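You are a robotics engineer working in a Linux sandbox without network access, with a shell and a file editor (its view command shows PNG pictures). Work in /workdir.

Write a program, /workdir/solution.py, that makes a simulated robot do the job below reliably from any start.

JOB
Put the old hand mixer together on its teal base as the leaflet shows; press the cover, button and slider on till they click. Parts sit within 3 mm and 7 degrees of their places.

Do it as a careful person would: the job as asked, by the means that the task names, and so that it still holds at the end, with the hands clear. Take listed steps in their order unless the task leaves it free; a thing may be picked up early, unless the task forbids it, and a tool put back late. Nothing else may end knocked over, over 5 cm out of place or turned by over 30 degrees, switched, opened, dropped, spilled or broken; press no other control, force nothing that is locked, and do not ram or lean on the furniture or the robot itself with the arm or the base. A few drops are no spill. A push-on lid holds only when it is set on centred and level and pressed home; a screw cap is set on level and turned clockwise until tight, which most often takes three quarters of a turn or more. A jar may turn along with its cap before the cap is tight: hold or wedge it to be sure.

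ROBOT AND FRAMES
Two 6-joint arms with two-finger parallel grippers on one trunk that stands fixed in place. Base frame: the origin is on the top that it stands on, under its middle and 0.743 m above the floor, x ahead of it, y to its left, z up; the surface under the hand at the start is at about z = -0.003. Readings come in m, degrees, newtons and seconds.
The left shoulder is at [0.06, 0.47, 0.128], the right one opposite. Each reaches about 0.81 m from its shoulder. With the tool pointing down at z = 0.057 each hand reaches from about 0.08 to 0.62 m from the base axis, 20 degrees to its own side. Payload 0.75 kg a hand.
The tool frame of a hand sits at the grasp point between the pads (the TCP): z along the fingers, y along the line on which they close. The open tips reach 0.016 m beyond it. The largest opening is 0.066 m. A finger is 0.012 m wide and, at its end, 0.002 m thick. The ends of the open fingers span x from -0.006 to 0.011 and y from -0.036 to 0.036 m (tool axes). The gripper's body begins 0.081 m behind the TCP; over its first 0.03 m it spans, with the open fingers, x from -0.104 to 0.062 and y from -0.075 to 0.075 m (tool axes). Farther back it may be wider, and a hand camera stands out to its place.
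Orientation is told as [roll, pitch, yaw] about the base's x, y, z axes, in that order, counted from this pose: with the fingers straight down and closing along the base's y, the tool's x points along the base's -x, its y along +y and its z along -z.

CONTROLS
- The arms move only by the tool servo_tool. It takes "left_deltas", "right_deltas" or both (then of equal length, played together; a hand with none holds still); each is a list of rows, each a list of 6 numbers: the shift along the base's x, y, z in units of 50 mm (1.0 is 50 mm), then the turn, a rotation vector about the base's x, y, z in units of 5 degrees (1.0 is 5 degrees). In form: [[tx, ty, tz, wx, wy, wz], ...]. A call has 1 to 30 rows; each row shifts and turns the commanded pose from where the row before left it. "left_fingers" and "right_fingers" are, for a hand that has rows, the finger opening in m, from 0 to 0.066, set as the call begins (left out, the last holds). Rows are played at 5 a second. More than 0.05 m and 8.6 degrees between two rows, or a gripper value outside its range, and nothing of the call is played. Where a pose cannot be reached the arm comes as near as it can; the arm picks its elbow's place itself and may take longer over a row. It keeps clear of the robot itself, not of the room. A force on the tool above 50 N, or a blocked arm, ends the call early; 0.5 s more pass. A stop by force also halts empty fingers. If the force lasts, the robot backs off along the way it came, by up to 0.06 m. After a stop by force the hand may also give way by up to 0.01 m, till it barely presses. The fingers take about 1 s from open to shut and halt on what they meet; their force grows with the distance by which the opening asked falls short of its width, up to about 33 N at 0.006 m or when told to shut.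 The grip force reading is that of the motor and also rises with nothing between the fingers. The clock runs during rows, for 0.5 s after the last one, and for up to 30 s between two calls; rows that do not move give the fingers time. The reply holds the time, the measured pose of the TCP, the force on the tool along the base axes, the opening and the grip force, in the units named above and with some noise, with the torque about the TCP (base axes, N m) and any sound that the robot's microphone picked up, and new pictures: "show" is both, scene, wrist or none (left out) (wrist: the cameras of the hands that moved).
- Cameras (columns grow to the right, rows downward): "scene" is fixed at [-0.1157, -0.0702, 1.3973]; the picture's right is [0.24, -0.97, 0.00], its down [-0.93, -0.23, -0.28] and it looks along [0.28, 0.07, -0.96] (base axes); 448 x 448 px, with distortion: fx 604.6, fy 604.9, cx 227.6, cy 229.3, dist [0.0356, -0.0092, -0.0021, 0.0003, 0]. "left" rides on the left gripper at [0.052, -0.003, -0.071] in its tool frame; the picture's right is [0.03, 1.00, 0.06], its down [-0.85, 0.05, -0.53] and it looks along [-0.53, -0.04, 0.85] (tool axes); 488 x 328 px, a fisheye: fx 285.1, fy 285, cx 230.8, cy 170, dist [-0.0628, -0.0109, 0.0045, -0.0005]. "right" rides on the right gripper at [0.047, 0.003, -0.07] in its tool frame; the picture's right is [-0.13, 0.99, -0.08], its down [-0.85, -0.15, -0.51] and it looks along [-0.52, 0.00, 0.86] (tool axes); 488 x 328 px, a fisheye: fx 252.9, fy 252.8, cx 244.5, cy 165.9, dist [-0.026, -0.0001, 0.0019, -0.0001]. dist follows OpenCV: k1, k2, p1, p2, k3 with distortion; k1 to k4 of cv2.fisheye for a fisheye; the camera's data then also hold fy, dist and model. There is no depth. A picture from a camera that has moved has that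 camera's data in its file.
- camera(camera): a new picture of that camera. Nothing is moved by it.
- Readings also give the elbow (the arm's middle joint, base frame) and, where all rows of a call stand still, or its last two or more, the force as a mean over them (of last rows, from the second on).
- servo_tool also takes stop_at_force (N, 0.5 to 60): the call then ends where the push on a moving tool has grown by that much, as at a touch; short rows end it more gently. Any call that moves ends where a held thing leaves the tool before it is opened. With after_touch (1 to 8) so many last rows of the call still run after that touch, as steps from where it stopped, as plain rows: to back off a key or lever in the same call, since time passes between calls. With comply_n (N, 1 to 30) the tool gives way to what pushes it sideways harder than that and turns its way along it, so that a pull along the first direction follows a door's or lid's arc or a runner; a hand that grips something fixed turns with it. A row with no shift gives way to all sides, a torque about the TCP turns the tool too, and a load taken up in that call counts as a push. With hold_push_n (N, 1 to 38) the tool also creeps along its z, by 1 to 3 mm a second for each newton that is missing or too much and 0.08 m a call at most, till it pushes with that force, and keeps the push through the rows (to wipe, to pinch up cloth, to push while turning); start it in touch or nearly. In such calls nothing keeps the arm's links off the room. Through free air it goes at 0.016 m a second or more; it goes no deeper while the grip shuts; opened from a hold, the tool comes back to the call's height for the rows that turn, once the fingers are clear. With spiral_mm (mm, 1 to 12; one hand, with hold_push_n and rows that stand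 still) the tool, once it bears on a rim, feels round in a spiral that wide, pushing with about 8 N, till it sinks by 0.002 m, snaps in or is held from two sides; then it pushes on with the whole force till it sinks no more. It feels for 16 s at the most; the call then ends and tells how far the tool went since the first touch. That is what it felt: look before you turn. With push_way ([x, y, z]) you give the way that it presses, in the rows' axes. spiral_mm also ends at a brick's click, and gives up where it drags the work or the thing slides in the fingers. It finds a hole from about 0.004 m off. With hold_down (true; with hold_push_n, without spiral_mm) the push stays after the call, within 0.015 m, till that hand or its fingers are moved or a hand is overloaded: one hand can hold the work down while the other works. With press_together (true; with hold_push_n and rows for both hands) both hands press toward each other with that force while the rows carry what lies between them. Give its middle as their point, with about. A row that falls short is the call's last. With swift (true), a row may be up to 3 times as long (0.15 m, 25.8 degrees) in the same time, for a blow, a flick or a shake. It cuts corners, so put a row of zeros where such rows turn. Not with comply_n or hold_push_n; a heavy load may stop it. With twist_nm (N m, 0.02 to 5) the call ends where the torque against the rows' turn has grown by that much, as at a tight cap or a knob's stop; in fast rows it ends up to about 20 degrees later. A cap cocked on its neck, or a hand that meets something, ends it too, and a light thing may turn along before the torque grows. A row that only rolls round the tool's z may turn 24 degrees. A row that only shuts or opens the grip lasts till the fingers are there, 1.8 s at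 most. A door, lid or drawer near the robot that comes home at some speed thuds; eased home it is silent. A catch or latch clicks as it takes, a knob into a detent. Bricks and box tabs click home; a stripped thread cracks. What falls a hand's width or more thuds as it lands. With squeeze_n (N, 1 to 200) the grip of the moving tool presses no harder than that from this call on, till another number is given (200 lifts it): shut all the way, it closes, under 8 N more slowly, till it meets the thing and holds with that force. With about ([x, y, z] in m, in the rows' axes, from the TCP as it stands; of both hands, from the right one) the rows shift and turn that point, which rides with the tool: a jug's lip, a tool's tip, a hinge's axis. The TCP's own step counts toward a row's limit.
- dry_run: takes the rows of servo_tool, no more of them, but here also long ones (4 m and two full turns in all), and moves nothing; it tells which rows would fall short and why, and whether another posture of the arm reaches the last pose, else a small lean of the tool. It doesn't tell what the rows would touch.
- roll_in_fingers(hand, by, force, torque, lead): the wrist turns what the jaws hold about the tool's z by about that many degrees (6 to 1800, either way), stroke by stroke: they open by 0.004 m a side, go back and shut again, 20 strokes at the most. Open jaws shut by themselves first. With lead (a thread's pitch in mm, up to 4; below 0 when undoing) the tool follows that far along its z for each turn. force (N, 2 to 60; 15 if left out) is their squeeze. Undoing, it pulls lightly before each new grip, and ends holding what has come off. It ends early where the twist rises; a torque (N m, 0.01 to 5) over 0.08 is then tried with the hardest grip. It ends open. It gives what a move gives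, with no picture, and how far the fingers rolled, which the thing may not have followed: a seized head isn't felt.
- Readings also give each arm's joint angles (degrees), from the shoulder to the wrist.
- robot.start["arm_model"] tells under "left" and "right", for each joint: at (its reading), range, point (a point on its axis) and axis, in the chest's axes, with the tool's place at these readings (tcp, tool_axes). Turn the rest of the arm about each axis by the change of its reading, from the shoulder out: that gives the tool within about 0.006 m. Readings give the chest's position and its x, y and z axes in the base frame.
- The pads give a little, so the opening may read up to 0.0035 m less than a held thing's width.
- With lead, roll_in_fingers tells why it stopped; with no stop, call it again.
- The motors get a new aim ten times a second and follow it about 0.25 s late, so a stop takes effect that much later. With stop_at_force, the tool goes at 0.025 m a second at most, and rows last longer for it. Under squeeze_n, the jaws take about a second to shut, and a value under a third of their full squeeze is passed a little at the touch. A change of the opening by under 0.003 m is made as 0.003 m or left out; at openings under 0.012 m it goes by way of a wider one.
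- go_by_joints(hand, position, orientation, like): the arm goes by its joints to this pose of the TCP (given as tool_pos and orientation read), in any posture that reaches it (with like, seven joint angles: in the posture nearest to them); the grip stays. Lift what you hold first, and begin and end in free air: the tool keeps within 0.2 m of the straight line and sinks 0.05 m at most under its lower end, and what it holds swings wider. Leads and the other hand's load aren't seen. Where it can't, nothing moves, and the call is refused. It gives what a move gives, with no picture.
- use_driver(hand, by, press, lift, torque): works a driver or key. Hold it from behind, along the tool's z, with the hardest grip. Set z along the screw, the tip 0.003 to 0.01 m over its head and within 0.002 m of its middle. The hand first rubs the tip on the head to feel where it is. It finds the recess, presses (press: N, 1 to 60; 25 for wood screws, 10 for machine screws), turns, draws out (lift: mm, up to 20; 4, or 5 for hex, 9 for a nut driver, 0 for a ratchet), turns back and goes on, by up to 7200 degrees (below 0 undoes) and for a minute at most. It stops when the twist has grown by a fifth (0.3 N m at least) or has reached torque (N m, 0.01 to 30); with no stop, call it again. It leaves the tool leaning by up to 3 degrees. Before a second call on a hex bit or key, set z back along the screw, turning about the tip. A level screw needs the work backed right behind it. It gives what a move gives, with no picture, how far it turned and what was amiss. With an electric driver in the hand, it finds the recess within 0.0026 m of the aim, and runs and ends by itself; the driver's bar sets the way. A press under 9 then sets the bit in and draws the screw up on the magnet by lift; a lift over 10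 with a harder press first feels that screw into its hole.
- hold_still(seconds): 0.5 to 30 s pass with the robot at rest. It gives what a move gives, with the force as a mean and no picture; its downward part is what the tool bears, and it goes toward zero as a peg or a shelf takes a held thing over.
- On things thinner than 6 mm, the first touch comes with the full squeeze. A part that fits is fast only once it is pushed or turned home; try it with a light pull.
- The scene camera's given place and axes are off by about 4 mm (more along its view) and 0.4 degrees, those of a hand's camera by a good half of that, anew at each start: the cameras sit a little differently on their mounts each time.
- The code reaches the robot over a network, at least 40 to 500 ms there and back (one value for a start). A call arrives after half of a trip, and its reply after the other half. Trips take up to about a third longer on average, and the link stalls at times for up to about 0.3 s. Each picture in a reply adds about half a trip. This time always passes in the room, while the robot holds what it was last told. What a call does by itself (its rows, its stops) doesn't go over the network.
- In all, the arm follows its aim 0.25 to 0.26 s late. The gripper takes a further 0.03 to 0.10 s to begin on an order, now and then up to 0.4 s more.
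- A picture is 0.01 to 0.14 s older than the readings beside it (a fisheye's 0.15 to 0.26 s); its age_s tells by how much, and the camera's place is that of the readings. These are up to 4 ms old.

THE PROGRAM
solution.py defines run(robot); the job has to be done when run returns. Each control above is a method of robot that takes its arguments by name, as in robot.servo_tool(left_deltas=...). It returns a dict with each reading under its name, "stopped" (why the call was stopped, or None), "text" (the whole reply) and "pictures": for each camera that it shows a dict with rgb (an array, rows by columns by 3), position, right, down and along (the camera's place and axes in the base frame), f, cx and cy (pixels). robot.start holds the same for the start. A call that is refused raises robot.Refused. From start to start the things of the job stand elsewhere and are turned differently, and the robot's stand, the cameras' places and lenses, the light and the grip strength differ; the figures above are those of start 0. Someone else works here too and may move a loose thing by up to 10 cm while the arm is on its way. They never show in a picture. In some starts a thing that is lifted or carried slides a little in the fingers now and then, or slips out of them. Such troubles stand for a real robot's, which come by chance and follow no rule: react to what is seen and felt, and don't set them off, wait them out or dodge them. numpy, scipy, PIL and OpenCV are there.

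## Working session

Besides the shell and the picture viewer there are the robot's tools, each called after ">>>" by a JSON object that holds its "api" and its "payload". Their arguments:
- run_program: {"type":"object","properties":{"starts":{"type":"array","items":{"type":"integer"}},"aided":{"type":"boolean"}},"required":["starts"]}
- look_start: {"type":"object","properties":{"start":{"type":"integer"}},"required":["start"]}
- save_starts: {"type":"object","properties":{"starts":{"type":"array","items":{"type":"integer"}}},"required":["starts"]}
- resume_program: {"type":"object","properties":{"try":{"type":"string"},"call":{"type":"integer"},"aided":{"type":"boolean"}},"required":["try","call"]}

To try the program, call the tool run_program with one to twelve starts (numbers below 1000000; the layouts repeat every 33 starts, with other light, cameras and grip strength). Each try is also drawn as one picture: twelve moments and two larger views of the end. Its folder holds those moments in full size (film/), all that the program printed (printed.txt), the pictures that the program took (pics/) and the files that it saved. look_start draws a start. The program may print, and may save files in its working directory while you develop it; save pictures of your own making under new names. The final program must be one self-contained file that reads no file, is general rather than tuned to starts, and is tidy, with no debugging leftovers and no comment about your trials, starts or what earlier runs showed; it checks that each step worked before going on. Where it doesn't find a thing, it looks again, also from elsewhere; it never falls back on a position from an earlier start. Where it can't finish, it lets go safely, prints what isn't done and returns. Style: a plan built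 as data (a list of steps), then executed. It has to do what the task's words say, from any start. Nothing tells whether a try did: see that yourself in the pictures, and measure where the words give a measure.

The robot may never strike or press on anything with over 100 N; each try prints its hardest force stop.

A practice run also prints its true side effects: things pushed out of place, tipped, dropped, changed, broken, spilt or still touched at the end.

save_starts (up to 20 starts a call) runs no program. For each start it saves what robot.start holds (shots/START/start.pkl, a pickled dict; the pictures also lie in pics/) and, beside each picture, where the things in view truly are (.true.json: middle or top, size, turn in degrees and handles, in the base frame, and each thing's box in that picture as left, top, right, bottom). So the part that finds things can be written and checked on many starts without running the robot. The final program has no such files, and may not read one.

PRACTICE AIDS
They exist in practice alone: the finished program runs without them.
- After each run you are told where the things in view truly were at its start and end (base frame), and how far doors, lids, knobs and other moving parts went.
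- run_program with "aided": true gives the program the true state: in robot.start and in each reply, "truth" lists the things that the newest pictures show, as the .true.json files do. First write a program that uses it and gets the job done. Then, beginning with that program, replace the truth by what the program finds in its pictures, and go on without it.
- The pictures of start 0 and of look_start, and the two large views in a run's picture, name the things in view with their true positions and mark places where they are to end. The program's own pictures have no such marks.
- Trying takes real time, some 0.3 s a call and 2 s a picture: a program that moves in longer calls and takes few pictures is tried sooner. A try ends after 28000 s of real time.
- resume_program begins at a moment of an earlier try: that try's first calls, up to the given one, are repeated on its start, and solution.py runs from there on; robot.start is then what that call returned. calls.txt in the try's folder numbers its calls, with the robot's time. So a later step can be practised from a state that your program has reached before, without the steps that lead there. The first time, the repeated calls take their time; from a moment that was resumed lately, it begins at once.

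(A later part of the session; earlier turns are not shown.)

```bash
cd /workdir && cat dev/train.py dev/label.py dev/aid.py dev/raster.py; cp solution.py dev/exp_scan.py; cat solution.py
```

```text
"""dev: trains the segmentation net. usage: train.py out steps lr [init] [real share]"""
import os;os.environ['OPENBLAS_NUM_THREADS']='1';os.environ['MALLOC_TRIM_THRESHOLD_']='500000000'
import sys,glob,time,pickle,ctypes,numpy as np,cv2,multiprocessing as mp
from scipy.linalg.blas import sgemm
libc=ctypes.CDLL('libc.so.6');libc.mallopt(-1,500000000);libc.mallopt(-3,30000000)
cv2.setNumThreads(1);F=np.float32;NL=40
CH=(24,40,56,64);DEP=(1,2,1,2)
SH=[]
for l,c in enumerate(CH): SH+=[(9,12,c) if l==0 else (1,4*CH[l-1],c)]+[(9,c,c)]*DEP[l]
for l in(2,1,0): SH+=[(1,CH[l+1],CH[l]),(9,CH[l],CH[l])]
SH+=[(1,CH[0],48),(1,48,NL)]
NP=sum(k*a*b+b for k,a,b in SH)
def views(v):
    o=0;out=[]
    for k,a,b in SH: out.append((v[o:o+k*a*b].reshape(k,a,b),v[o+k*a*b:o+k*a*b+b]));o+=k*a*b+b
    return out
def fold(x): h,w,c=x.shape;return x.reshape(h//2,2,w//2,2*c).swapaxes(1,2).reshape(h//2,w//2,4*c)
def unfold(x): h,w,c=x.shape;return x.reshape(h,w,2,c//2).swapaxes(1,2).reshape(2*h,2*w,c//4)
def pad(x):
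    h,w,c=x.shape;p=np.empty((h+3,w+1,c),F);p[0]=0;p[-2:]=0;p[:,0]=0;p[1:-2,1:]=x;return p.reshape(-1,c)
def cf(x,L):
    W,b=L;h,w,c=x.shape
    if len(W)==1: y=x.reshape(-1,c)@W[0];y+=b;return y.reshape(h,w,-1),x
    p=pad(x);n=h*(w+1);y=np.empty((n,len(b)),F);y[:]=b
    for k in range(9): o=k//3*(w+1)+k%3;sgemm(1,W[k].T,p[o:o+n].T,1,y.T,overwrite_c=1)
    return y.reshape(h,w+1,-1)[:,:w],p
def cb(g,p,L,G,need=True):
    W,b=L;h,w,c=g.shape
    if len(W)==1:
        g=g.reshape(-1,c);G[0][0]+=p.reshape(h*w,-1).T@g;G[1][:]+=np.ones(h*w,F)@g;return (g@W[0].T).reshape(h,w,-1)
    q=pad(g);n=h*(w+1);gc=q[w+2:w+2+n];G[1][:]+=np.ones(n,F)@gc;d=np.zeros((n,W.shape[1]),F)
    for k in range(9):
        o=k//3*(w+1)+k%3;sgemm(1,gc.T,p[o:o+n].T,1,G[0][k].T,trans_b=1,overwrite_c=1)
        if need: sgemm(1,W[8-k].T,q[o:o+n].T,1,d.T,trans_a=1,overwrite_c=1)
    return d.reshape(h,w+1,-1)[:,:w]
def prep(rgb): return ((np.log(rgb+F(12))-F(4.3))/F(.7)).astype(F)
def forward(P,x):
    tape=[];it=iter(range(len(P)));skips=[]
    def op(x,res):
        i=next(it);y,p=cf(x,P[i]);y=np.maximum(y+x if res else y,0);tape.append(('c',i,p,y,res));return y
    for l in range(4):
        tape.append(('f',l));x=op(fold(x),0)
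        for _ in range(DEP[l]): x=op(x,1)
        skips.append(x)
    for l in(2,1,0):
        i=next(it);y,p=cf(x,P[i]);h,w,c=y.shape;x=(skips[l].reshape(h,2,w,2,c)+y[:,None,:,None]).reshape(2*h,2*w,c);tape.append(('u',i,p,l));x=op(x,1)
    x=op(x,0);i=next(it);y,p=cf(x,P[i]);tape.append(('h',i,p));return y,tape
def backward(P,G,g,tape):
    sk={}
    for t in tape[:0:-1]:
        if t[0]=='h': g=cb(g,t[2],P[t[1]],G[t[1]])
        elif t[0]=='c':
            g=g*(t[3]>0);d=cb(g,t[2],P[t[1]],G[t[1]],t[1]>0);g=d+g if t[4] else d
        elif t[0]=='u': sk[t[3]]=g;g=g[::2]+g[1::2];g=cb(g[:,::2]+g[:,1::2],t[2],P[t[1]],G[t[1]])
        else: g=unfold(g)+sk[t[1]-1]
ONES=np.ones(NL,F)
def softmax(y):
    y=y.reshape(-1,NL);e=np.exp(np.clip(y,-25,60));e*=(1/(e@ONES))[:,None];return np.maximum(e,F(1e-8),out=e)
def predict(P,rgb):
    h,w=rgb.shape[:2];y=forward(P,np.pad(prep(rgb),((0,-h%16),(0,-w%16),(0,0)),'edge'))[0];return softmax(y).reshape(y.shape)[:h//2,:w//2]
K4=np.array([1,3,3,1],F)/8;BG=(0,1,2,30)
def target(lab):
    cnt=np.bincount(lab.ravel(),minlength=256);ls=np.flatnonzero(cnt)
    t=np.array([cv2.sepFilter2D((lab==l).view(np.uint8),cv2.CV_32F,K4,K4,anchor=(1,1),borderType=cv2.BORDER_REPLICATE)[::2,::2] for l in ls]);ok=1
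    if ls[-1]==255: ok=t[-1]<.1;t=t[:-1]/np.maximum(1-t[-1],.1);ls=ls[:-1]
    if not len(ls): return ls,None,None
    cw=np.where(np.isin(ls,BG+(254,)),.15,np.clip((400/cnt[ls])**.35,.35,2)).astype(F);w=cv2.dilate(np.tensordot(cw,t,1),np.ones((3,3)))*(1+3*(1-(t*t).sum(0)))*ok
    return ls,t.reshape(len(ls),-1).T,w.ravel().astype(F)
def augment(R,o,real):
    if R.random()<.5: o=o[::-1]
    if R.random()<.5: o=o[:,::-1]
    if R.random()<.5: o=o.swapaxes(0,1)
    im=np.ascontiguousarray(o[...,:3]);s=1 if real else .5
    lut=(np.arange(256)[:,None]/255)**np.exp(R.normal(0,.1*s))*np.exp(R.normal(0,.13*s)+R.normal(0,1,3)*[.04,.03,.08]*s)*255+R.normal(0,3*s)
    im=cv2.LUT(im,lut.astype(F)[None])
    if R.random()<.3*s: im=cv2.GaussianBlur(im,(0,0),R.uniform(.4,.8))
    n=R.standard_normal(im.shape,F)*F(R.uniform(0,.7))+R.standard_normal(im.shape[:2]+(1,),F);im+=cv2.GaussianBlur(n,(3,3),R.uniform(.3,.8))*F(R.uniform(0,2.5 if real else 4.5))
    return np.clip(im,0,255),np.ascontiguousarray(o[...,3])
def real_crop(R,f):
    o=cv2.imread(f,-1);lab=o[...,3];n=R.choice([144,144,176,224]);h,w=lab.shape;ls=[l for l in np.unique(lab[::2,::2]) if l not in BG+(254,255,3)]
    if ls and R.random()<.75:
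        i=R.choice(np.flatnonzero(lab==R.choice(ls)));y,x=np.array(divmod(i,w))+R.integers(-45,46,2)
    else: y,x=R.integers(h),R.integers(w)
    y,x=np.clip(y-n//2,0,h-n),np.clip(x-n//2,0,w-n);return o[y:y+n,x:x+n]
def ns(G):
    X=G/(np.linalg.norm(G)+1e-12);tr=X.shape[0]>X.shape[1];X=X.T if tr else X
    for _ in range(5): A=X@X.T;X=F(3.4445)*X+(F(-4.775)*A+F(2.0315)*A@A)@X
    return X.T if tr else X
def work(rank,v,gs,bar,out,steps,lr,share):
    R=np.random.default_rng([rank,int(time.time())]);v=np.frombuffer(v,F);gs=np.frombuffer(gs,F).reshape(2,-1);P=views(v);G=views(gs[rank]);G0,G1=views(gs[0]),views(gs[1]);M=views(np.zeros(NP,F));V=views(np.zeros(NP,F))
    syn=[(open(f,'rb',0),np.load(f,'r')) for f in glob.glob('/workdir/data/syn*.npy')];real=[glob.glob(d+'/*.png') for d in glob.glob('/workdir/data/real/*')];real=[r for r in real if r];pr=np.array([len(r)**.7 for r in real]);acc=np.zeros((2,2));t0=time.time()
    for step in range(1,steps+1):
        gs[rank]=0
        for _ in range(6):
            re=R.random()<share
            if re: r=real[R.choice(len(real),p=pr/pr.sum())];o=real_crop(R,r[R.integers(len(r))])
            else: f,a=syn[R.integers(len(syn))];o=np.frombuffer(os.pread(f.fileno(),144*144*4,a.offset+int(R.integers(len(a)))*144*144*4),np.uint8).reshape(144,144,4)
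            im,lab=augment(R,o,re);ls,t,w=target(lab)
            if t is None: continue
            y,tape=forward(P,prep(im));p=softmax(y)
            if ls[-1]==254:
                full=np.zeros_like(p);full[:,ls[:-1]]=t[:,:-1];q=p[:,BG];full[:,BG]+=t[:,-1:]*q/q.sum(1,keepdims=True);ls=np.union1d(ls[:-1],BG);t=full[:,ls]
            q=p[:,ls];acc[int(re)]+=(w@(t*np.log((t+1e-8)/q)).sum(1),w.sum())
            p[:,ls]=q-t;p*=w[:,None];p+=y.reshape(-1,NL)*F(2e-6);backward(P,G,p.reshape(y.shape),tape)
        bar.wait();k=lr*min(step/100,1,1.6*(1-step/steps)+.01)
        for i in range(rank,len(P),2):
            for j in(0,1):
                g=G0[i][j]+G1[i][j];m=M[i][j];m*=.93;m+=g
                if j==0 and 0<i<len(P)-1:
                    x=(g+F(.93)*m).reshape(-1,g.shape[-1]);P[i][j][:]*=1-k*.03;P[i][j][:]-=k*ns(x).reshape(g.shape)
                else:
                    s=V[i][j];s*=.99;s+=.01*g*g;P[i][j][:]-=k*.2*.07*m/(np.sqrt(s/(1-.99**step))+1e-6)
        bar.wait()
        if rank==0 and (step%1000==0 or step in(50,steps)):
            print(step,(acc[:,0]/(acc[:,1]+1e-9)).round(3),round(time.time()-t0),flush=True);acc*=0;np.save(out,v)
if __name__=='__main__':
    a=sys.argv;v=mp.RawArray('f',NP);gs=mp.RawArray('f',2*NP);x=np.frombuffer(v,F);R=np.random.default_rng(0);print(NP)
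    if len(a)>4: x[:]=np.load(a[4])
    else:
        for W,b in views(x): k,i,o=W.shape;W[:]=R.normal(0,(.4 if k==9 and i==o else 1.1)/np.sqrt(k*i),W.shape)
    bar=mp.Barrier(2);ps=[mp.Process(target=work,args=(r,v,gs,bar,a[1],int(a[2]),float(a[3]),float(a[5]) if len(a)>5 else 0)) for r in(0,1)]
    [p.start() for p in ps];[p.join() for p in ps]
"""dev: label maps for real pictures from a posed world"""
from raster import *
def dil(m,r): return cv2.dilate(m.astype(np.uint8),cv2.getStructuringElement(cv2.MORPH_ELLIPSE,(2*r+1,)*2))>0
def band(m,r): return dil(m,r)&dil(~m,r)
def label_picture(w,a,frames=None,unsure={}):
    """frames: thing -> pose in camera frame (sized) overriding the world; unsure: thing -> ignore band px (negative: ignore all)"""
    E=inv(a.camera.pose());o=w.mate(a);things=[t for t in(w.board,w.leaflet,*w.parts) if t.found];n=len(things)
    T=[(t.shape,(frames or {}).get(t,E@t.sized())) for t in things];cam=lambda b:[(s,E@f) for s,f in b]
    l0,b0,d0=fish(T,a.lens);lab,b,d=fish(T+cam(a.bodies()[:2]+o.bodies()[:2]),a.lens);_,bl,dl=fish(cam(o.bodies()[2:]+a.bodies()[3:-2]+[(MAST,np.eye(4))]),a.lens)
    part=dil(b0>=2,2);vague=band(l0==CARD,10)|band(l0==PINE,2);vague&=~part&(b<n)
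    own=(b==n)|(b==n+1);near=cv2.erode(np.where(own,d,9).astype(np.float32),np.ones((41,41)));soft=band(own,18)&(near<.045)|band(own,4)&(near<.06)
    far=cv2.erode(dl.astype(np.float32),np.ones((15,15)));soft|=dil(bl>=0,7)&(far<d)
    rays=a.lens.rays(np.stack(np.meshgrid(np.arange(0,488,4)+1.5,np.arange(0,328,4)+1.5),-1));rays=cv2.resize(rays,(488,328))
    back=apply(inv(E@o.pose()),(rays*d[...,None]).reshape(-1,3))[:,2].reshape(d.shape);soft|=band(b>n+1,3)&dil((b>n+1)&(back<-.025),3)
    yy,xx=np.mgrid[:328,:488];soft|=np.hypot(xx-a.lens.centre[0],yy-a.lens.centre[1])>250
    lab=lab.copy();lab[vague]=254;lab[soft]=254;lab[soft&part]=255
    for t,r in unsure.items():
        if t in things: m=b0==things.index(t);lab[(dil(m,-r) if r<0 else dil(m,r)&dil((l0!=np.roll(l0,1,0))|(l0!=np.roll(l0,1,1)),r))&(~own|band(own,2))]=255
    return lab
def store(name,i,rgb,lab):
    os.makedirs(f'/workdir/data/real/{name}',exist_ok=True);cv2.imwrite(f'/workdir/data/real/{name}/{i:03d}.png',np.dstack([rgb,lab]),[cv2.IMWRITE_PNG_COMPRESSION,0])
def over(rgb,lab):
    im=rgb[...,::-1].copy();im[lab==255]=im[lab==255]//2+(120,0,0);im[lab==254]=im[lab==254]//4*3+(60,20,0);e=((lab!=np.roll(lab,1,0))&(np.roll(lab,1,0)<254)|(lab!=np.roll(lab,1,1))&(np.roll(lab,1,1)<254))&(lab<254);im[e]=im[e]//2+(127,0,127);return im
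if __name__=='__main__':
    from mont import mont
    ims=[]
    for run in('006','010','013','014','017'):
        L=pickle.load(open(f'/workdir/runs/{run}_start13/log.pkl','rb'));i=0
        if run!='017': w=World(L[0][2]);feed(w,L[0][2]['truth']);calibrate(w)
        for tag,k,r,_ in L[1:]:
            if 'left_tool_pos' in r:
                for a in w.arms.values(): a.read(r)
            for t in r['truth']:
                ps=[p for p in w.parts if p.kind==NAMES.get(t['name'])]
                if ps:
                    oth=[x for x in r['truth'] if x['name']==t['name'] and x is not t]
                    p=min(ps,key=lambda p:length(p.middle()-t['centre'])**.3-sum(length(p.middle()-x['centre'])**.3 for x in oth));p.put(tpose(t,w.base.size()),doubt(1,1));p.tilt=t['tilt']
            for h,p in r.get('pictures',{}).items():
                if h=='scene': continue
                lab=label_picture(w,w.arms[h],unsure={t:-25 for t in w.parts if getattr(t,'tilt',0)>2});store('s13',int(run)*100+i,p['rgb'],lab);i+=1
                if (run,i) in(('014',3),('014',21),('014',40),('017',17),('010',4),('014',28)): ims.append(over(p['rgb'],lab))
    mont(ims,3,.95)
"""dev helpers: truth-fed world and logging robot"""
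import sys;sys.path[:0]=['/workdir/src','/workdir/dev','/workdir']
import os;os.environ.setdefault('OPENBLAS_NUM_THREADS','1')
import pickle,time
from i_motion import *
np.set_printoptions(precision=1,suppress=True,linewidth=200)
U=np.array([MM]*3+[1]*3)
NAMES={'mixer base':'base','mixer motor':'motor','capacitor':'capacitor','switch block':'switch','gear spindle':'gear','gear bridge':'bridge','eject spring':'spring','eject plunger':'plunger','mixer cover':'cover','eject button':'button','speed slider':'slider','pine work board':'board','mixer leaflet':'leaflet'}
MID=dict(motor=(-26.5,0,18.5),cover=(0,0,52.3),slider=(0,0,7),switch=(0,0,44),leaflet=(0,0,132.5))
def mid(k): return np.array(MID[k])*MM if k in MID else KINDS[k].shape.middle
def tpose(t,s):
    k=NAMES[t['name']];return pose(t['centre'])@rz(t['yaw'])@rx(t['tilt'] if t['tilt']>20 else 0)@pose(-mid(k)*(1 if k=='leaflet' else s))
def feed(w,truth):
    s=[t['size'][0]/.78 for t in truth if 'board' in t['name']][0];w.scale.value=np.array([s]);left=[w.board,w.leaflet]+list(w.parts)
    for t in truth:
        if t['name'] in NAMES:
            p=next(p for p in left if p.kind==NAMES[t['name']]);left.remove(p);p.put(tpose(t,s),doubt(1,1));p.found=True
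def tof(p,truth):
    return min((t for t in truth if NAMES.get(t['name'])==p.kind),key=lambda t:length(p.middle()-t['centre']),default=None)
def calibrate(w):
    CAL=pickle.load(open('/workdir/dev/cal13.pkl','rb'))
    for h,a in w.arms.items():
        x=CAL[h];S0=shift(.06,SIDE[h]*.47,0);a.stand.value=nudged(S0,x[12:18]*U)@inv(S0)@a.shoulder;a.offsets.value=x[:6]*a.signs;a.camera.value=nudged(a.camera.value,x[6:12]*U)
class Rec:
    def __init__(s,robot): s.robot=robot;s.start=robot.start;s.Refused=robot.Refused;s.log=[('start',{},robot.start,None)];s.tag=None
    def __getattr__(s,name):
        def f(**k):
            r=getattr(s.robot,name)(**k);s.log.append((s.tag,dict(k,call=name),r,None))
            odd=[l for l in r['text'].split('\n') if not l.startswith(('t:','left_','right_','chest','left joints','right joints'))]
            if odd and name!='camera': print(f'   #{len(s.log)-1}',' | '.join(odd)[:400])
            return r
        return f
    def save(s): pickle.dump(s.log,open('log.pkl','wb'))
"""dev: z-buffer rasteriser for a pinhole camera"""
import sys;sys.path[:0]=['/workdir/src','/workdir/dev','/workdir']
from aid import *
def raster(T,K,W,H):
    """T (n,3,3) camera-frame triangles; K 3x3. Returns tri index (-1 none) and z."""
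    a,b,c=T.transpose(1,0,2);E=np.stack([np.cross(a,b),np.cross(b,c),np.cross(c,a)],1);vol=(E[:,0]*c).sum(1)
    z=T[...,2];ok=(vol<-1e-18)&(z.max(1)>1e-3);P=T@K.T;behind=z.min(1)<=1e-3
    uv=P[...,:2]/np.maximum(z,1e-3)[...,None];lo=uv.min(1);hi=uv.max(1);lo[behind]=0;hi[behind]=(W,H)
    y0=np.ceil(np.clip(lo[:,1],0,H)).astype(int);y1=np.floor(np.clip(hi[:,1],-1,H-1)).astype(int)
    ids=np.flatnonzero(ok&(y1>=y0)&(hi[:,0]>=0)&(lo[:,0]<=W-1))
    L=(E[ids]/vol[ids,None,None])@np.linalg.inv(K);n=y1[ids]-y0[ids]+1
    t=np.repeat(np.arange(len(ids)),n);y=np.arange(n.sum())-np.repeat(np.cumsum(n)-n-y0[ids],n)
    A=L[t,:,0];B=L[t,:,1]*y[:,None]+L[t,:,2];A=np.where(abs(A)<1e-14,1e-14,A);X=-B/A
    x0=np.ceil(np.clip(np.where(A>0,X,-1).max(1)-1e-6,0,W)).astype(int);x1=np.floor(np.clip(np.where(A<0,X,W).min(1)+1e-6,-1,W-1)).astype(int)
    m=np.maximum(x1-x0+1,0);x=np.arange(m.sum())-np.repeat(np.cumsum(m)-m-x0,m)
    iz=np.repeat(A.sum(1),m)*x+np.repeat(B.sum(1),m)
    key=((np.clip(iz,0,1e4)*1e7).astype(np.int64)<<20)|np.repeat(ids[t]+1,m);buf=np.zeros(W*H,np.int64);np.maximum.at(buf,np.repeat(y*W,m)+x,key)
    return ((buf&0xfffff)-1).reshape(H,W),(1e7/np.maximum(buf>>20,1e6)).reshape(H,W).astype(np.float32)
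def soup(placed):
    T=np.concatenate([apply(f,s.points)[s.faces] for s,f in placed])
    return T,np.concatenate([s.labels for s,f in placed]+[[0]]).astype(np.uint8),np.concatenate([np.full(len(s.faces),i) for i,(s,f) in enumerate(placed)]+[[-1]])
_maps={}
def fish(placed,lens,f=400):
    """label, body index and distance pictures for a fisheye camera (frames in the camera frame)"""
    key=tuple(lens.focal)+tuple(lens.centre)
    if key not in _maps:
        if len(_maps)>4: _maps.clear()
        w,h=lens.size;r=lens.rays(np.stack(np.meshgrid(np.arange(w),np.arange(h)),-1));tiles=[]
        for xs in(slice(0,w//2),slice(w//2,w)):
            q=r[:,xs];R=swing(q[h//2,w//4],UP);q=q@R.T;uv=q[...,:2]/q[...,2:]*f;o=np.floor(uv.min((0,1)));ij=np.round(uv-o).astype(int)
            tiles.append((R,np.array([[f,0,-o[0]],[0,f,-o[1]],[0,0,1]]),ij,q[...,2]))
        _maps[key]=tiles
    T,lab,body=soup(placed);I=[];D=[]
    for R,K,ij,cz in _maps[key]:
        t,z=raster(T@R.T,K,*(ij.max((0,1))+1));I.append(t[ij[...,1],ij[...,0]]);D.append(z[ij[...,1],ij[...,0]]/cz)
    I=np.hstack(I);return lab[I],body[I],np.hstack(D)
LN='ROOM PINE ROBOT HOLE SHELL TRAY RIM BRASS CAN CAN_TOP BLOCK LEVER CONTACTS WHEEL PIN SPINDLE STACK COIL SHAFT FAN PLATE POST WIRE CUP STEM HOOD LINING HANDLE KNOB SLIDE CARD HUB KNOB_TOP SLIDE_TOP BORE BRIM STACK_TOP BLOCK_TOP PLATE_SIDE CUP_TOP'.split()
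PAL=np.random.default_rng(5).integers(40,256,(256,3)).astype(np.uint8);PAL[0]=0;PAL[1]=(40,70,90);PAL[2]=90;PAL[255]=255
import sys; sys.path.insert(0,'/workdir/dev')
from aid import *
from j_choice import *
import traceback,copy
Space.margin=.028
def run(robot):
    r=Rec(robot)
    try: go(r)
    except Exception: print(traceback.format_exc()[-300:])
    r.save()
def go(r):
    w=World(r.start);feed(w,r.start['truth']);d=Driver(r,w);s=w.base.size();R=np.random.default_rng(int(r.start['pictures']['left']['rgb'].sum()));parts=list(w.parts)
    ghost=copy.copy(w.parts[1]);w.parts.append(ghost)
    def pic(a):
        T=r.camera(camera=a.hand)['truth']
        for t in T:
            ps=[p for p in parts if p.kind==NAMES.get(t['name'])]
            if ps: p=min(ps,key=lambda p:length(p.middle()-t['centre']) if p.found else .02);p.put(tpose(t,s),doubt(1,1));p.found=True
            if t['name']=='mixer cover': ghost.value=pose(t['centre'])@rz(t['yaw'])@rx(-t['tilt'])@pose(-mid('cover')*s);ghost.found=True
    def park(a): d.travel(a,a.solve(shift(.28,.4*a.side,.22)@DOWN))
    pic(w.arms['right']);r.tag='survey'
    for a in w.arms.values(): park(a)
    for a in w.arms.values():
        for x,y,pitch,yaw in((.27,.33,-5,0),(.25,.33,-30,0),(.22,.12,-28,-20),(.27,.1,-5,0),(.33,.1,12,10),(.33,.33,12,0)):
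            d.travel(a,a.solve(shift(x,y*a.side,.21)@rz(yaw*a.side)@ry(-pitch)@DOWN),OPEN);pic(a)
        park(a)
    for a in w.arms.values():
        for p in [w.base]+sorted([p for p in parts if p.found and (p.middle()[1]*a.side>0 or p is w.base)],key=lambda p:p.middle()[1]*a.side):
            seen=[];r.tag=p.kind
            for n in range(3):
                lo=R.uniform(.1,.2);q=viewpoint(w,a,apply(p.sized(),p.shape.points[R.integers(len(p.shape.points),size=8)]),p.shape.radius*2,(lo,lo+.1),R.uniform(25,75),seen+[R.normal(size=3) for _ in range(R.integers(4))],.028)
                if q is None: continue
                try: d.travel(a,q,OPEN)
                except Trouble as e: print(e);continue
                seen.append(a.camera.pose()[:3,3]-p.middle());pic(a)
                if R.random()<.1: pic(w.mate(a))
        park(a)
```

```bash
cd /workdir && ps aux | grep synth | head -3; ls dev/exp_*; cat dev/synth.py
```

```text
agent     4310  0.0  0.0   4320  2692 ?        S    06:02   0:00 grep synth
dev/exp_asm.py
dev/exp_scan.py
dev/exp_top.py
"""dev: synthetic training crops. usage: synth.py seed count"""
from raster import *
from j_choice import *
import glob,json
cv2.setNumThreads(1);F=np.float32;N=144
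R=np.random.default_rng(int(sys.argv[1]) if __name__=='__main__' else 0);u=R.uniform;lu=lambda a,b,n=None:np.exp(u(np.log(a),np.log(b),n))
def pick(l): return l[R.integers(len(l))]
# ---- detailed looks
def cog(r0,r1,n,z0,z1,label,duty=.42):
    t=np.radians((np.arange(n)[:,None]+[0,.08,duty,duty+.08]).ravel()*360/n);r=np.tile([r0,r1,r1,r0],n);ring=lambda k,z:np.c_[k*r*np.cos(t),k*r*np.sin(t),0*t+z]
    return np.array([ring(0,z0),ring(1,z0),ring(1,z1),ring(0,z1)]),label
axle=shift(z=18)@ry(90);tt=np.radians(np.arange(-90,271,60))
def rounded(prof,label,r): return np.array([oblong(a,b,z,min(r,a*.2),arc=3) for a,b,z in prof]),label
LOOK=dict(
 gear=Shape(lathe([(0,0),(3.2,0),(4,.8),(4,15)],SPINDLE),cog(11.3,13.5,22,15,23,WHEEL),lathe([(7,23),(7,30.6),(6.6,31),(4.1,31),(4.1,41.2),(3.3,42),(0,42)],[HUB]*3+[PIN]*3)),
 spring=Shape(*[moved(shift(z=z)@rx(0 if i in(0,5) else 6),lathe([(5.75+.75*np.cos(t),.75*np.sin(t)) for t in tt],WIRE,corners=14)) for i,z in enumerate((.75,2.6,5.5,8.5,11.4,13.25))]),
 motor=Shape(rounded([(0,0,0),(16.5,21.5,0),(17,22,.5),(17,22,35.5),(16.5,21.5,36),(0,0,36)],STACK,1),
   moved(axle,lathe([(0,-94)]+[(2.8 if i%2 else 2.1,z) for i,z in enumerate(np.linspace(-94,-68.5,21))]+[(2,-28),(10,-28),(15,-23.5),(15,-17)],[SHAFT]*22+[COIL]*3,corners=14)),
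   moved(axle,lathe([(15,17),(15,23.5),(10,28),(2,28),(2,33.3),(12,33.3),(12,39),(4,39),(4,41),(0,41)],[COIL]*3+[SHAFT]+[FAN]*5,corners=14)),moved(axle,cog(4,17,10,33.4,41,FAN,.3))),
 switch=Shape(rounded([(0,0,0),(10,9,0),(10,9,43.3),(9.5,8.5,43.8),(2.8,2,43.8),(2.8,2,88),(0,0,88)],[BLOCK]*4+[LEVER]*2,1),*[box(1.7,.2,23.4,33.6,CONTACTS,x,-9) for x in(-5.5,0,5.5)]),
 slider=Shape(rounded([(0,0,10),(3.6,2.4,10),(3.6,2.4,0),(10.6,6.8,0),(11,7.2,.5),(11,7.2,12.5),(10.4,6.6,13.1),(0,0,13.1)],SLIDE,1.5),*[box(.6,6,13,14,SLIDE,x) for x in(-7,-3.5,0,3.5,7)]),
 button=Shape(lathe([(0,10),(4.5,10),(4.5,0),(10,0),(10,13.5),(8.7,14.8),(5,15.1),(0,15.2)],KNOB,corners=28)))
TABLE,POTL,TIN,LEAF=40,41,42,43
teal=(.035,.25,.2);steel=(.62,.6,.55);dark=(.045,.04,.03)
MAT={ROBOT:((.04,.035,.022),0,.5),HOLE:((.03,.03,.02),0,0),BRASS:((.62,.42,.07),.3,1),CAN:((.85,.5,.05),0,1),CAN_TOP:((.7,.68,.65),.8,1),LEVER:((.38,.36,.28),.3,.7),CONTACTS:((.6,.15,.03),.3,1),COIL:((.75,.17,.025),.7,1),FAN:((.07,.06,.04),0,1),POTL:((.5,.13,.04),0,.2),TIN:((.04,.27,.27),0,1),LEAF:((.06,.18,.02),0,.5),PINE:((.78,.55,.17),0,.3),CARD:((.8,.8,.78),0,.2),TABLE:((.4,.25,.08),0,.4),ROOM:((.7,.5,.17),0,.2)}
GROUPS=[((SHELL,TRAY,RIM,SLIDE,SLIDE_TOP),(teal,0,1)),((BLOCK,BLOCK_TOP),((.06,.05,.035),0,.8)),((WHEEL,HUB),((.76,.73,.66),0,.7)),((PIN,SPINDLE,SHAFT,WIRE,BORE),(steel,.85,1)),((STACK,STACK_TOP),((.27,.27,.21),.5,1)),((PLATE,PLATE_SIDE,POST),((.31,.32,.24),.2,.7)),((CUP,CUP_TOP,STEM),(dark,0,.6)),((HOOD,LINING,HANDLE,BRIM),((.8,.76,.55),0,1)),((KNOB,KNOB_TOP),((.55,.04,.022),0,1))]+[((k,),v) for k,v in MAT.items()]
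SEAT=[('capacitor',(-26,-21,4),14),('switch',(-26,21,4),18),('gear',(-60,17.5,4),14),('gear',(-60,-17.5,4),14),('motor',(22,0,4),12),('bridge',(-60,0,35),11),('spring',(-60,0,43),24),('plunger',(-60,0,57),10),('cover',(0,0,26),20),('button',(-60,0,85),10),('slider',(-26,21,82),10)]
TAB=Shape(box(430,750,-40,0,TABLE,330,0));POTS=[Shape(lathe([(0,0),(45,0),(62,100),(66,100),(66,115),(0,110)],POTL)),Shape(lathe([(0,0),(55,0),(55,130),(57,130),(57,145),(30,155),(0,156)],TIN))];DOT=Shape(lathe([(4.7,0),(4.7,.1),(0,.1)],HOLE))
def textures():
    try: return pickle.load(open('/workdir/data/tex.pkl','rb'))
    except FileNotFoundError: pass
    from show import pics
    P=pics('005');t=[(p['rgb'][:,166:336]/255.)**2.2 for _,h,p,r in P[:5]+P[6:10]];leaf=np.hstack([x/np.percentile(x,85,axis=(0,1)) for x in t]).astype(F);room=[]
    for f in glob.glob('/workdir/shots/*/pics/*scene.png'):
        im=cv2.imread(f)[...,::-1];j=json.load(open(f[:-3]+'true.json'));j=j['things'] if isinstance(j,dict) else j;m=cv2.blur((im.max(2)<62).astype(F),(5,5))>.8
        for t in j:
            if t['name'] in NAMES: a,b,c,d=np.clip(t.get('box',[0,0,0,0]),0,448).astype(int);m[max(b-5,0):d+5,max(a-5,0):c+5]=1
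        for _ in range(400):
            k=R.integers(48,110);x,y=R.integers(0,448-k,2)
            if m[y:y+k,x:x+k].mean()<.01 and R.random()<im[y:y+k,x:x+k].std((0,1)).mean()/40: room.append(im[y:y+k,x:x+k].copy())
    pickle.dump((leaf,room),open('/workdir/data/tex.pkl','wb'));return leaf,room
LEAFT,ROOMS=textures()
def noise(n,s): x=cv2.GaussianBlur(R.normal(size=(n,n)).astype(F),(0,0),s,borderType=cv2.BORDER_REFLECT);return x/x.std()
NZ=noise(256,2)
def nz(x,y): return cv2.remap(NZ,(x+u(0,256)).astype(F),(y+u(0,256)).astype(F),cv2.INTER_LINEAR,borderMode=cv2.BORDER_REFLECT)
W0=World(pickle.load(open('/workdir/shots/0/start.pkl','rb')));W0.scale.value[:]=1;GR={p.kind:grasps_of(W0,p) for p in W0.parts};MOUNT=W0.arms['left'].camera.value
def rest(k,upright=.6):
    K=KINDS[k];d=UP if R.random()<upright else np.array(pick(K.rests),float);f=rz(u(0,360))@pose(axes=swing(d+(R.normal(0,.15,3) if R.random()<.1 else 0),UP));return shift(z=-apply(f,K.shape.points)[:,2].min())@f
def hand(T,op,whole=True):
    b=[(FINGERS[s],T@shift(y=s*op/2)) for s in(1,-1)]
    if whole: b+=[(LINKS[-1],T),(CAMERA,T@MOUNT),(LINKS[5],T@ry(-90)@shift(-HAND)),(LINKS[3],T@shift(z=-HAND)@rz(u(0,360))@ry(u(0,60)))]
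    return b
def aim(at,d,el): return pose(at)@rz(u(0,360))@ry(90+el)@shift(z=-d)@rz(u(0,360))
def scene():
    B=shift(.32,0,0)@rz(u(-102,-79));fixed=[(KINDS['board'].shape,B),(TAB,shift(z=-.018)),(KINDS['leaflet'].shape,shift(u(.56,.65),u(-.1,.1),-.018)@rz(u(-100,-80)))]
    fixed+=[(POTS[i],shift(u(.5,.65),s*u(.4,.55),-.018)) for i,s in enumerate((-1,1))]+[(MAST,shift(z=-.018))]+[(LINKS[0],shift(.06,s*.47,.11)) for s in(1,-1)]
    base=shift(u(.18,.38),u(-.1,.15))@rz(u(0,360));n=pick([0,0,0,1,1,2,3,4,4,5,5,6,6,7,7,8,8,9,9,10,10,11]);things=[['base',base]];used=[(base[:3,3],.085)]
    for i,(k,at,dp) in enumerate(SEAT):
        if i<n:
            f=base@pose(np.array(at)*MM)@rz(pick(KINDS[k].turns))
            if i==n-1 and R.random()<.15: f=f@shift(*u(-4,4,2)*MM,u(0,dp)*MM)@pose(axes=rotation(R.normal(0,3 if k in('cover','motor') else 12,3)))
        elif i==n and n<8 and k!='motor' and R.random()<.08: f=base@shift(u(-.07,.07),u(-.02,.02),.004)@rest(k,.1)
        else:
            r=KINDS[k].shape.radius
            for _ in range(30):
                c=np.array([u(.1,.52),R.normal(0,.2),0])
                if all(length(c-a)>r+b for a,b in used): break
            used.append((c,r));on=(abs(apply(inv(B),c)[:2])<(.39+r/2,.155+r/2)).all();f=pose(c-UP*.018*(not on))@rest(k,.3 if k in('cover','gear') else .6)
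            if k=='gear' and on and f[2,2]>.99 and R.random()<.7: f=shift(z=-.014)@f
        things.append([k,f])
    fixed+=[(DOT,B@shift(u(-.3,.3),u(-.14,.14))) for _ in range(5)]
    mode=R.random();i=min(n,10);t=things[i+1];sh=KINDS[t[0]].shape;robot=[];fo=u(250,290)
    def grasp(t,lean):
        for _ in range(200):
            g=pick(GR[t[0]]);T=t[1]@pick(g.frames)
            if angle(T[:3,2],-UP)<lean*u(.3,1): break
        return T,g.width
    mount=nudged(MOUNT,R.normal(0,1,6)*doubt(3,2))@rz(R.normal(0,5))
    if mode<.5:
        if mode<.38: t[1]=base@pose((np.array(SEAT[i][1])+[*R.normal(0,2,2),u(0,SEAT[i][2]+14)])*MM)@rz(pick(KINDS[t[0]].turns))@pose(axes=rotation(R.normal(0,2,3)));T,wd=grasp(t,45)
        else: t[1]=shift(u(.2,.4),u(-.2,.2),u(.1,.2)+sh.radius/2)@pose(axes=Rotation.random(random_state=R).as_matrix());T,wd=grasp(t,150)
        robot=hand(T,wd-MM);target=apply(t[1],sh.middle*u(0,1)) if sh.radius<.05 else apply(t[1],pick(sh.cloud(.01)))
        if R.random()<.4: cam=T@mount;target=apply(T,np.array([u(-.03,0),u(-.015,.015),.03]));robot=robot[:2]
        else: cam=aim(target,u(.1,.24),u(8,70) if mode<.38 else u(-20,80))
    else:
        t=pick(things+things[:1]*2);sh=KINDS[t[0]].shape;target=apply(t[1],sh.middle if sh.radius<.04 else pick(sh.cloud(.01)))
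        if mode<.68:
            T,wd=grasp(t,60);T=T@shift(*R.normal(0,.002,2),-u(0,.07));cam=T@mount;robot=hand(T,min(wd+u(.005,.04),.066),False)
        elif mode<.94: cam=aim(target,lu(.13,.5),u(15,90))
        else: target=np.array([u(.4,.7),u(-.6,.6),u(0,.15)]);cam=pose(target)@rz(u(-70,70))@ry(90+u(0,70))@shift(z=-lu(.15,.5))@rz(u(0,360))
    if len(robot)!=2 and R.random()<.5: robot+=hand(cam@ry(u(-28,28))@rx(u(-20,15))@inv(mount),.066,False)
    d=apply(inv(cam),target);cam=cam@pose(axes=swing(UP,d))@pose(axes=rotation([*R.normal(0,4.5,2),0]))@rz(u(0,360))
    return fixed,things,robot,cam,fo,target,length(d)
def render():
    fixed,things,robot,cam,fo,target,dist=scene();E=inv(cam);A=(rz(u(0,180))[:2,:2]);A=A@np.diag([fo,fo*lu(1,1.2)])@A.T
    K=np.eye(3);K[:2,:2]=A;K[:2,2]=(N-1)/2;K2=K*[[2],[2],[1]];K2[:2,2]=N-.5
    def seen(s,f): m=apply(E@f,s.middle);return length(m)<s.radius*1.05 or angle(m,UP)<23+np.degrees(np.arcsin(s.radius/length(m)))
    simple=fixed+robot+[(KINDS[k].shape,f) for k,f in things];fine=fixed+robot+[(LOOK.get(k,KINDS[k].shape),f) for k,f in things]
    T,lab,_=soup([(s,E@f) for s,f in simple if seen(s,f)]);label=lab[raster(T,K,N,N)[0]];label[label>39]=0
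    if (label==ROBOT).mean()>u(.45,.9) or (np.isin(label,(0,1,2,3,CARD)).all() and R.random()<.3): return render()
    vis=[(s,f) for s,f in fine if seen(s,f)];T,lab,body=soup([(s,E@f) for s,f in vis]);tri,z=raster(T,K2,2*N,2*N);m=lab[tri];z=np.minimum(z,2)
    nt=np.concatenate([s.normals@f[:3,:3].T for s,f in vis]+[[UP]]).astype(F);n=nt[tri];hd=((m==HOOD)|(m==HANDLE))[...,None];n=np.where(hd&((n*(nb:=unit(cv2.GaussianBlur(n*hd,(0,0),min(8,.6/dist))).astype(F))).sum(2)>.93)[...,None],nb,n) if hd.any() else n;nb=cv2.GaussianBlur(n,(0,0),u(.4,1.3));n=np.where(((n*nb).sum(2)>.9)[...,None],nb,n).reshape(-1,3)
    g=np.stack([*np.meshgrid(np.arange(2*N,dtype=F),np.arange(2*N,dtype=F)),np.ones((2*N,2*N),F)],-1).reshape(-1,3)@(cam[:3,:3]@np.linalg.inv(K2)).T.astype(F)
    P=g*z.reshape(-1,1)+cam[:3,3].astype(F);v=g/length(g)[:,None];X,Y,Z=(P.T*1000).reshape(3,2*N,2*N)
    tab=np.zeros((44,5),F)
    for ls,(c,me,gl) in GROUPS: tab[list(ls)]=[*(np.array(c)*lu(.78,1.28)*lu(.88,1.14,3)),np.clip(me*u(.5,1.2),0,1),gl*u(.3,1.5)]
    tab[TABLE,:3]=np.array([lu(.9,2.6),1,lu(.08,.8)])*lu(.08,.36);tab[ROOM,:3]=tab[PINE,:3];tab[ROBOT,:3]*=lu(.7,1.6);tab[HOLE,:3]*=lu(.5,5)
    mat=tab[m];al=mat[...,:3].copy();wp=nz(X/25,Y/60);fine_=min(1,.15/dist)
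    if (m==PINE).any(): al*=np.where(m==PINE,1-u(0,.3)*fine_*(.5+.5*np.sin(X*u(.5,1.6)+wp*u(2,9)))**4+u(.01,.07)*fine_*nz(X*u(1,3)+wp*8,Y/20)+u(.01,.06)*nz(X/3+wp*2,Y/30)-u(0,.25)*np.maximum(nz((X+Y*u(-1,1))/6,Y/90)-1,0),1)[...,None]
    if (m==TABLE).any(): al*=np.where(m==TABLE,(1+u(.03,.14)*fine_*nz(X*u(1,3)+wp*12,Y/10)+u(.03,.15)*nz(X/8,Y/50))*(1-u(.1,.5)*np.clip(2*(nz(X/5,Y/8)+.4*nz(X,Y/2))-1.8,0,1)),1)[...,None]
    if (m==CARD).any(): k=u(2,3.2);al=np.where((m==CARD)[...,None],al*cv2.remap(LEAFT,(Y*k+u(0,2000)).astype(F),(Z*k*1.13+u(0,600)).astype(F),cv2.INTER_LINEAR,borderMode=cv2.BORDER_REFLECT)**u(.9,1.4),al)
    al=al.reshape(-1,3);mat=mat.reshape(-1,5);h=np.flatnonzero(m==HOOD)
    if len(h): x,y,zz=(apply(inv(things[9][1]),P[h])/MM).T;al[h[(abs(x-43)<18)&(abs(zz-24)<10)&(abs(y)>38)&((x-25)%5.5<2.9)]]=np.array(dark)*u(.6,2)
    roi=dist*.45+.03;casters=[(s,f) for s,f in fixed[:1]+robot+[(LOOK[k] if k=='spring' and R.random()<.6 else KINDS[k].shape,f) for k,f in things] if length(apply(f,s.middle)-target)<roi+s.radius+.03] or fixed[:1];TS=soup(casters)[0]
    Pn=P+n*F(roi/70);jit=R.normal(0,1,(2,len(P)+64)).astype(F)
    def lit(L,res,soft):
        C=inv(pose(target+L*3,swing(UP,-L)));f=res/2/roi*3;zm=raster(apply(C,TS.reshape(-1,3)).reshape(-1,3,3),np.array([[f,0,res/2],[0,f,res/2],[0,0,1]]),res,res)[1];zm[[0,-1]]=10;zm[:,[0,-1]]=10
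        q=C[:3,:3].astype(F)@Pn.T+C[:3,3:].astype(F);o=R.integers(64);ij=np.clip(q[:2]*(F(f)/q[2])+F(res/2+.5)+jit[:,o:o+len(P)]*F(soft),0,res-1).astype(np.int32)
        return zm.ravel()[ij[1]*res+ij[0]]>q[2]-F(roi/res*(3+3*soft))
    nv=-(n*v).sum(1);r=v+2*nv[:,None]*n;D=[];S=[];Cs=[];ao=0;az=u(0,360)
    for k in range(8):
        sun=k==7
        if sun and R.random()>.3: break
        el=u(15,50) if sun else u(55,90) if k<2 else u(15,55);L=(rz(az+k*72+u(-30,30))@ry(-el))[:3,0];vv=lit(L,200 if sun else 96,.5 if sun else 1.).astype(F)
        vv=cv2.GaussianBlur(vv.reshape(2*N,-1),(0,0),1.3).ravel()
        if sun: s=lu(15,50);vv*=np.clip((nz(X/s+Z/s*L[0],Y/s/u(1,4))+u(-.3,1))*u(2,10),0,1).ravel()
        else: ao=ao+vv/7
        L=L.astype(F);D.append(np.maximum(n@L,0)*vv);sh=lu(6,80);S.append(np.exp((r@L-1)*F(sh))*F(sh/6+1)*vv)
        Cs.append(lu(.85,1.18,3)*(lu(.8,5)*np.array([1,1,lu(1,2.4)]) if sun else lu(.08,.6)*np.array([1,1,lu(.9,1.5)]) if k<2 else lu(.03,.25)*np.array([1,1,lu(.6,1.1)])))
    Cs=np.array(Cs,F);tot=Cs[:2].sum(0)*.93+Cs[2:7].sum(0)*.55;Cs/=tot.mean();D=np.array(D).T@Cs;S=np.array(S).T@Cs;pine=tab[PINE,:3]
    D+=((1-n[:,2])*.5*(.35+ao))[:,None]*pine*F(u(.4,1.1))+(al*F(u(.15,.55))+F(u(0,.06)))*(1.1-ao)[:,None]
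    S+=np.clip(.5-3*r[:,2],0,1)[:,None]*pine*((.3+ao)*F(u(.5,1.2)))[:,None]+(F(u(.05,.4))*ao)[:,None];me=mat[:,3:4]
    im=al*(D*(1-me)+S*me)+S*(mat[:,4]*(.025+.3*(1-np.clip(nv,0,1))**5))[:,None];im=im.reshape(2*N,2*N,3)
    cast=np.array([lu(.92,1.4),1,lu(.28,.9)],F);im*=cast*F(lu(.33,1.15));im/=max(1,float(im[::4,::4,1].mean())/u(.5,1))
    if (tri<0).any(): bg=cv2.resize(np.rot90(pick(ROOMS),R.integers(4)),(2*N,2*N));im=np.where((tri<0)[...,None],(bg/F(255))**2.2*F(lu(.6,2.5)),im)
    im=cv2.resize(np.clip(im,0,1.6).astype(F),(N,N),interpolation=cv2.INTER_AREA);im=np.minimum(im,1)**F(1/2.2);im=cv2.GaussianBlur(im,(0,0),u(.4,.95));im+=F(u(0,.7))*(im-cv2.GaussianBlur(im,(0,0),1.5))
    y=im.mean(2,keepdims=True);im=y+cv2.GaussianBlur(im-y,(0,0),u(.3,1.2))*F(u(.9,1.2));im=(im-.5)*u(1,1.18)+.5
    return np.clip(im*255+.5,0,255).astype(np.uint8),label
if __name__=='__main__':
    n=int(sys.argv[2]);out=np.lib.format.open_memmap(f'/workdir/data/syn{sys.argv[1]}.npy','w+',np.uint8,(n,N,N,4));t0=time.time()
    for i in range(n): out[i]=np.dstack(render())
    print((time.time()-t0)/n,len(ROOMS))
    if n<100:
        from mont import mont
        mont([o[...,2::-1] for o in out]+[PAL[o[...,3]] for o in out[-9:]],9,1.05)
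```

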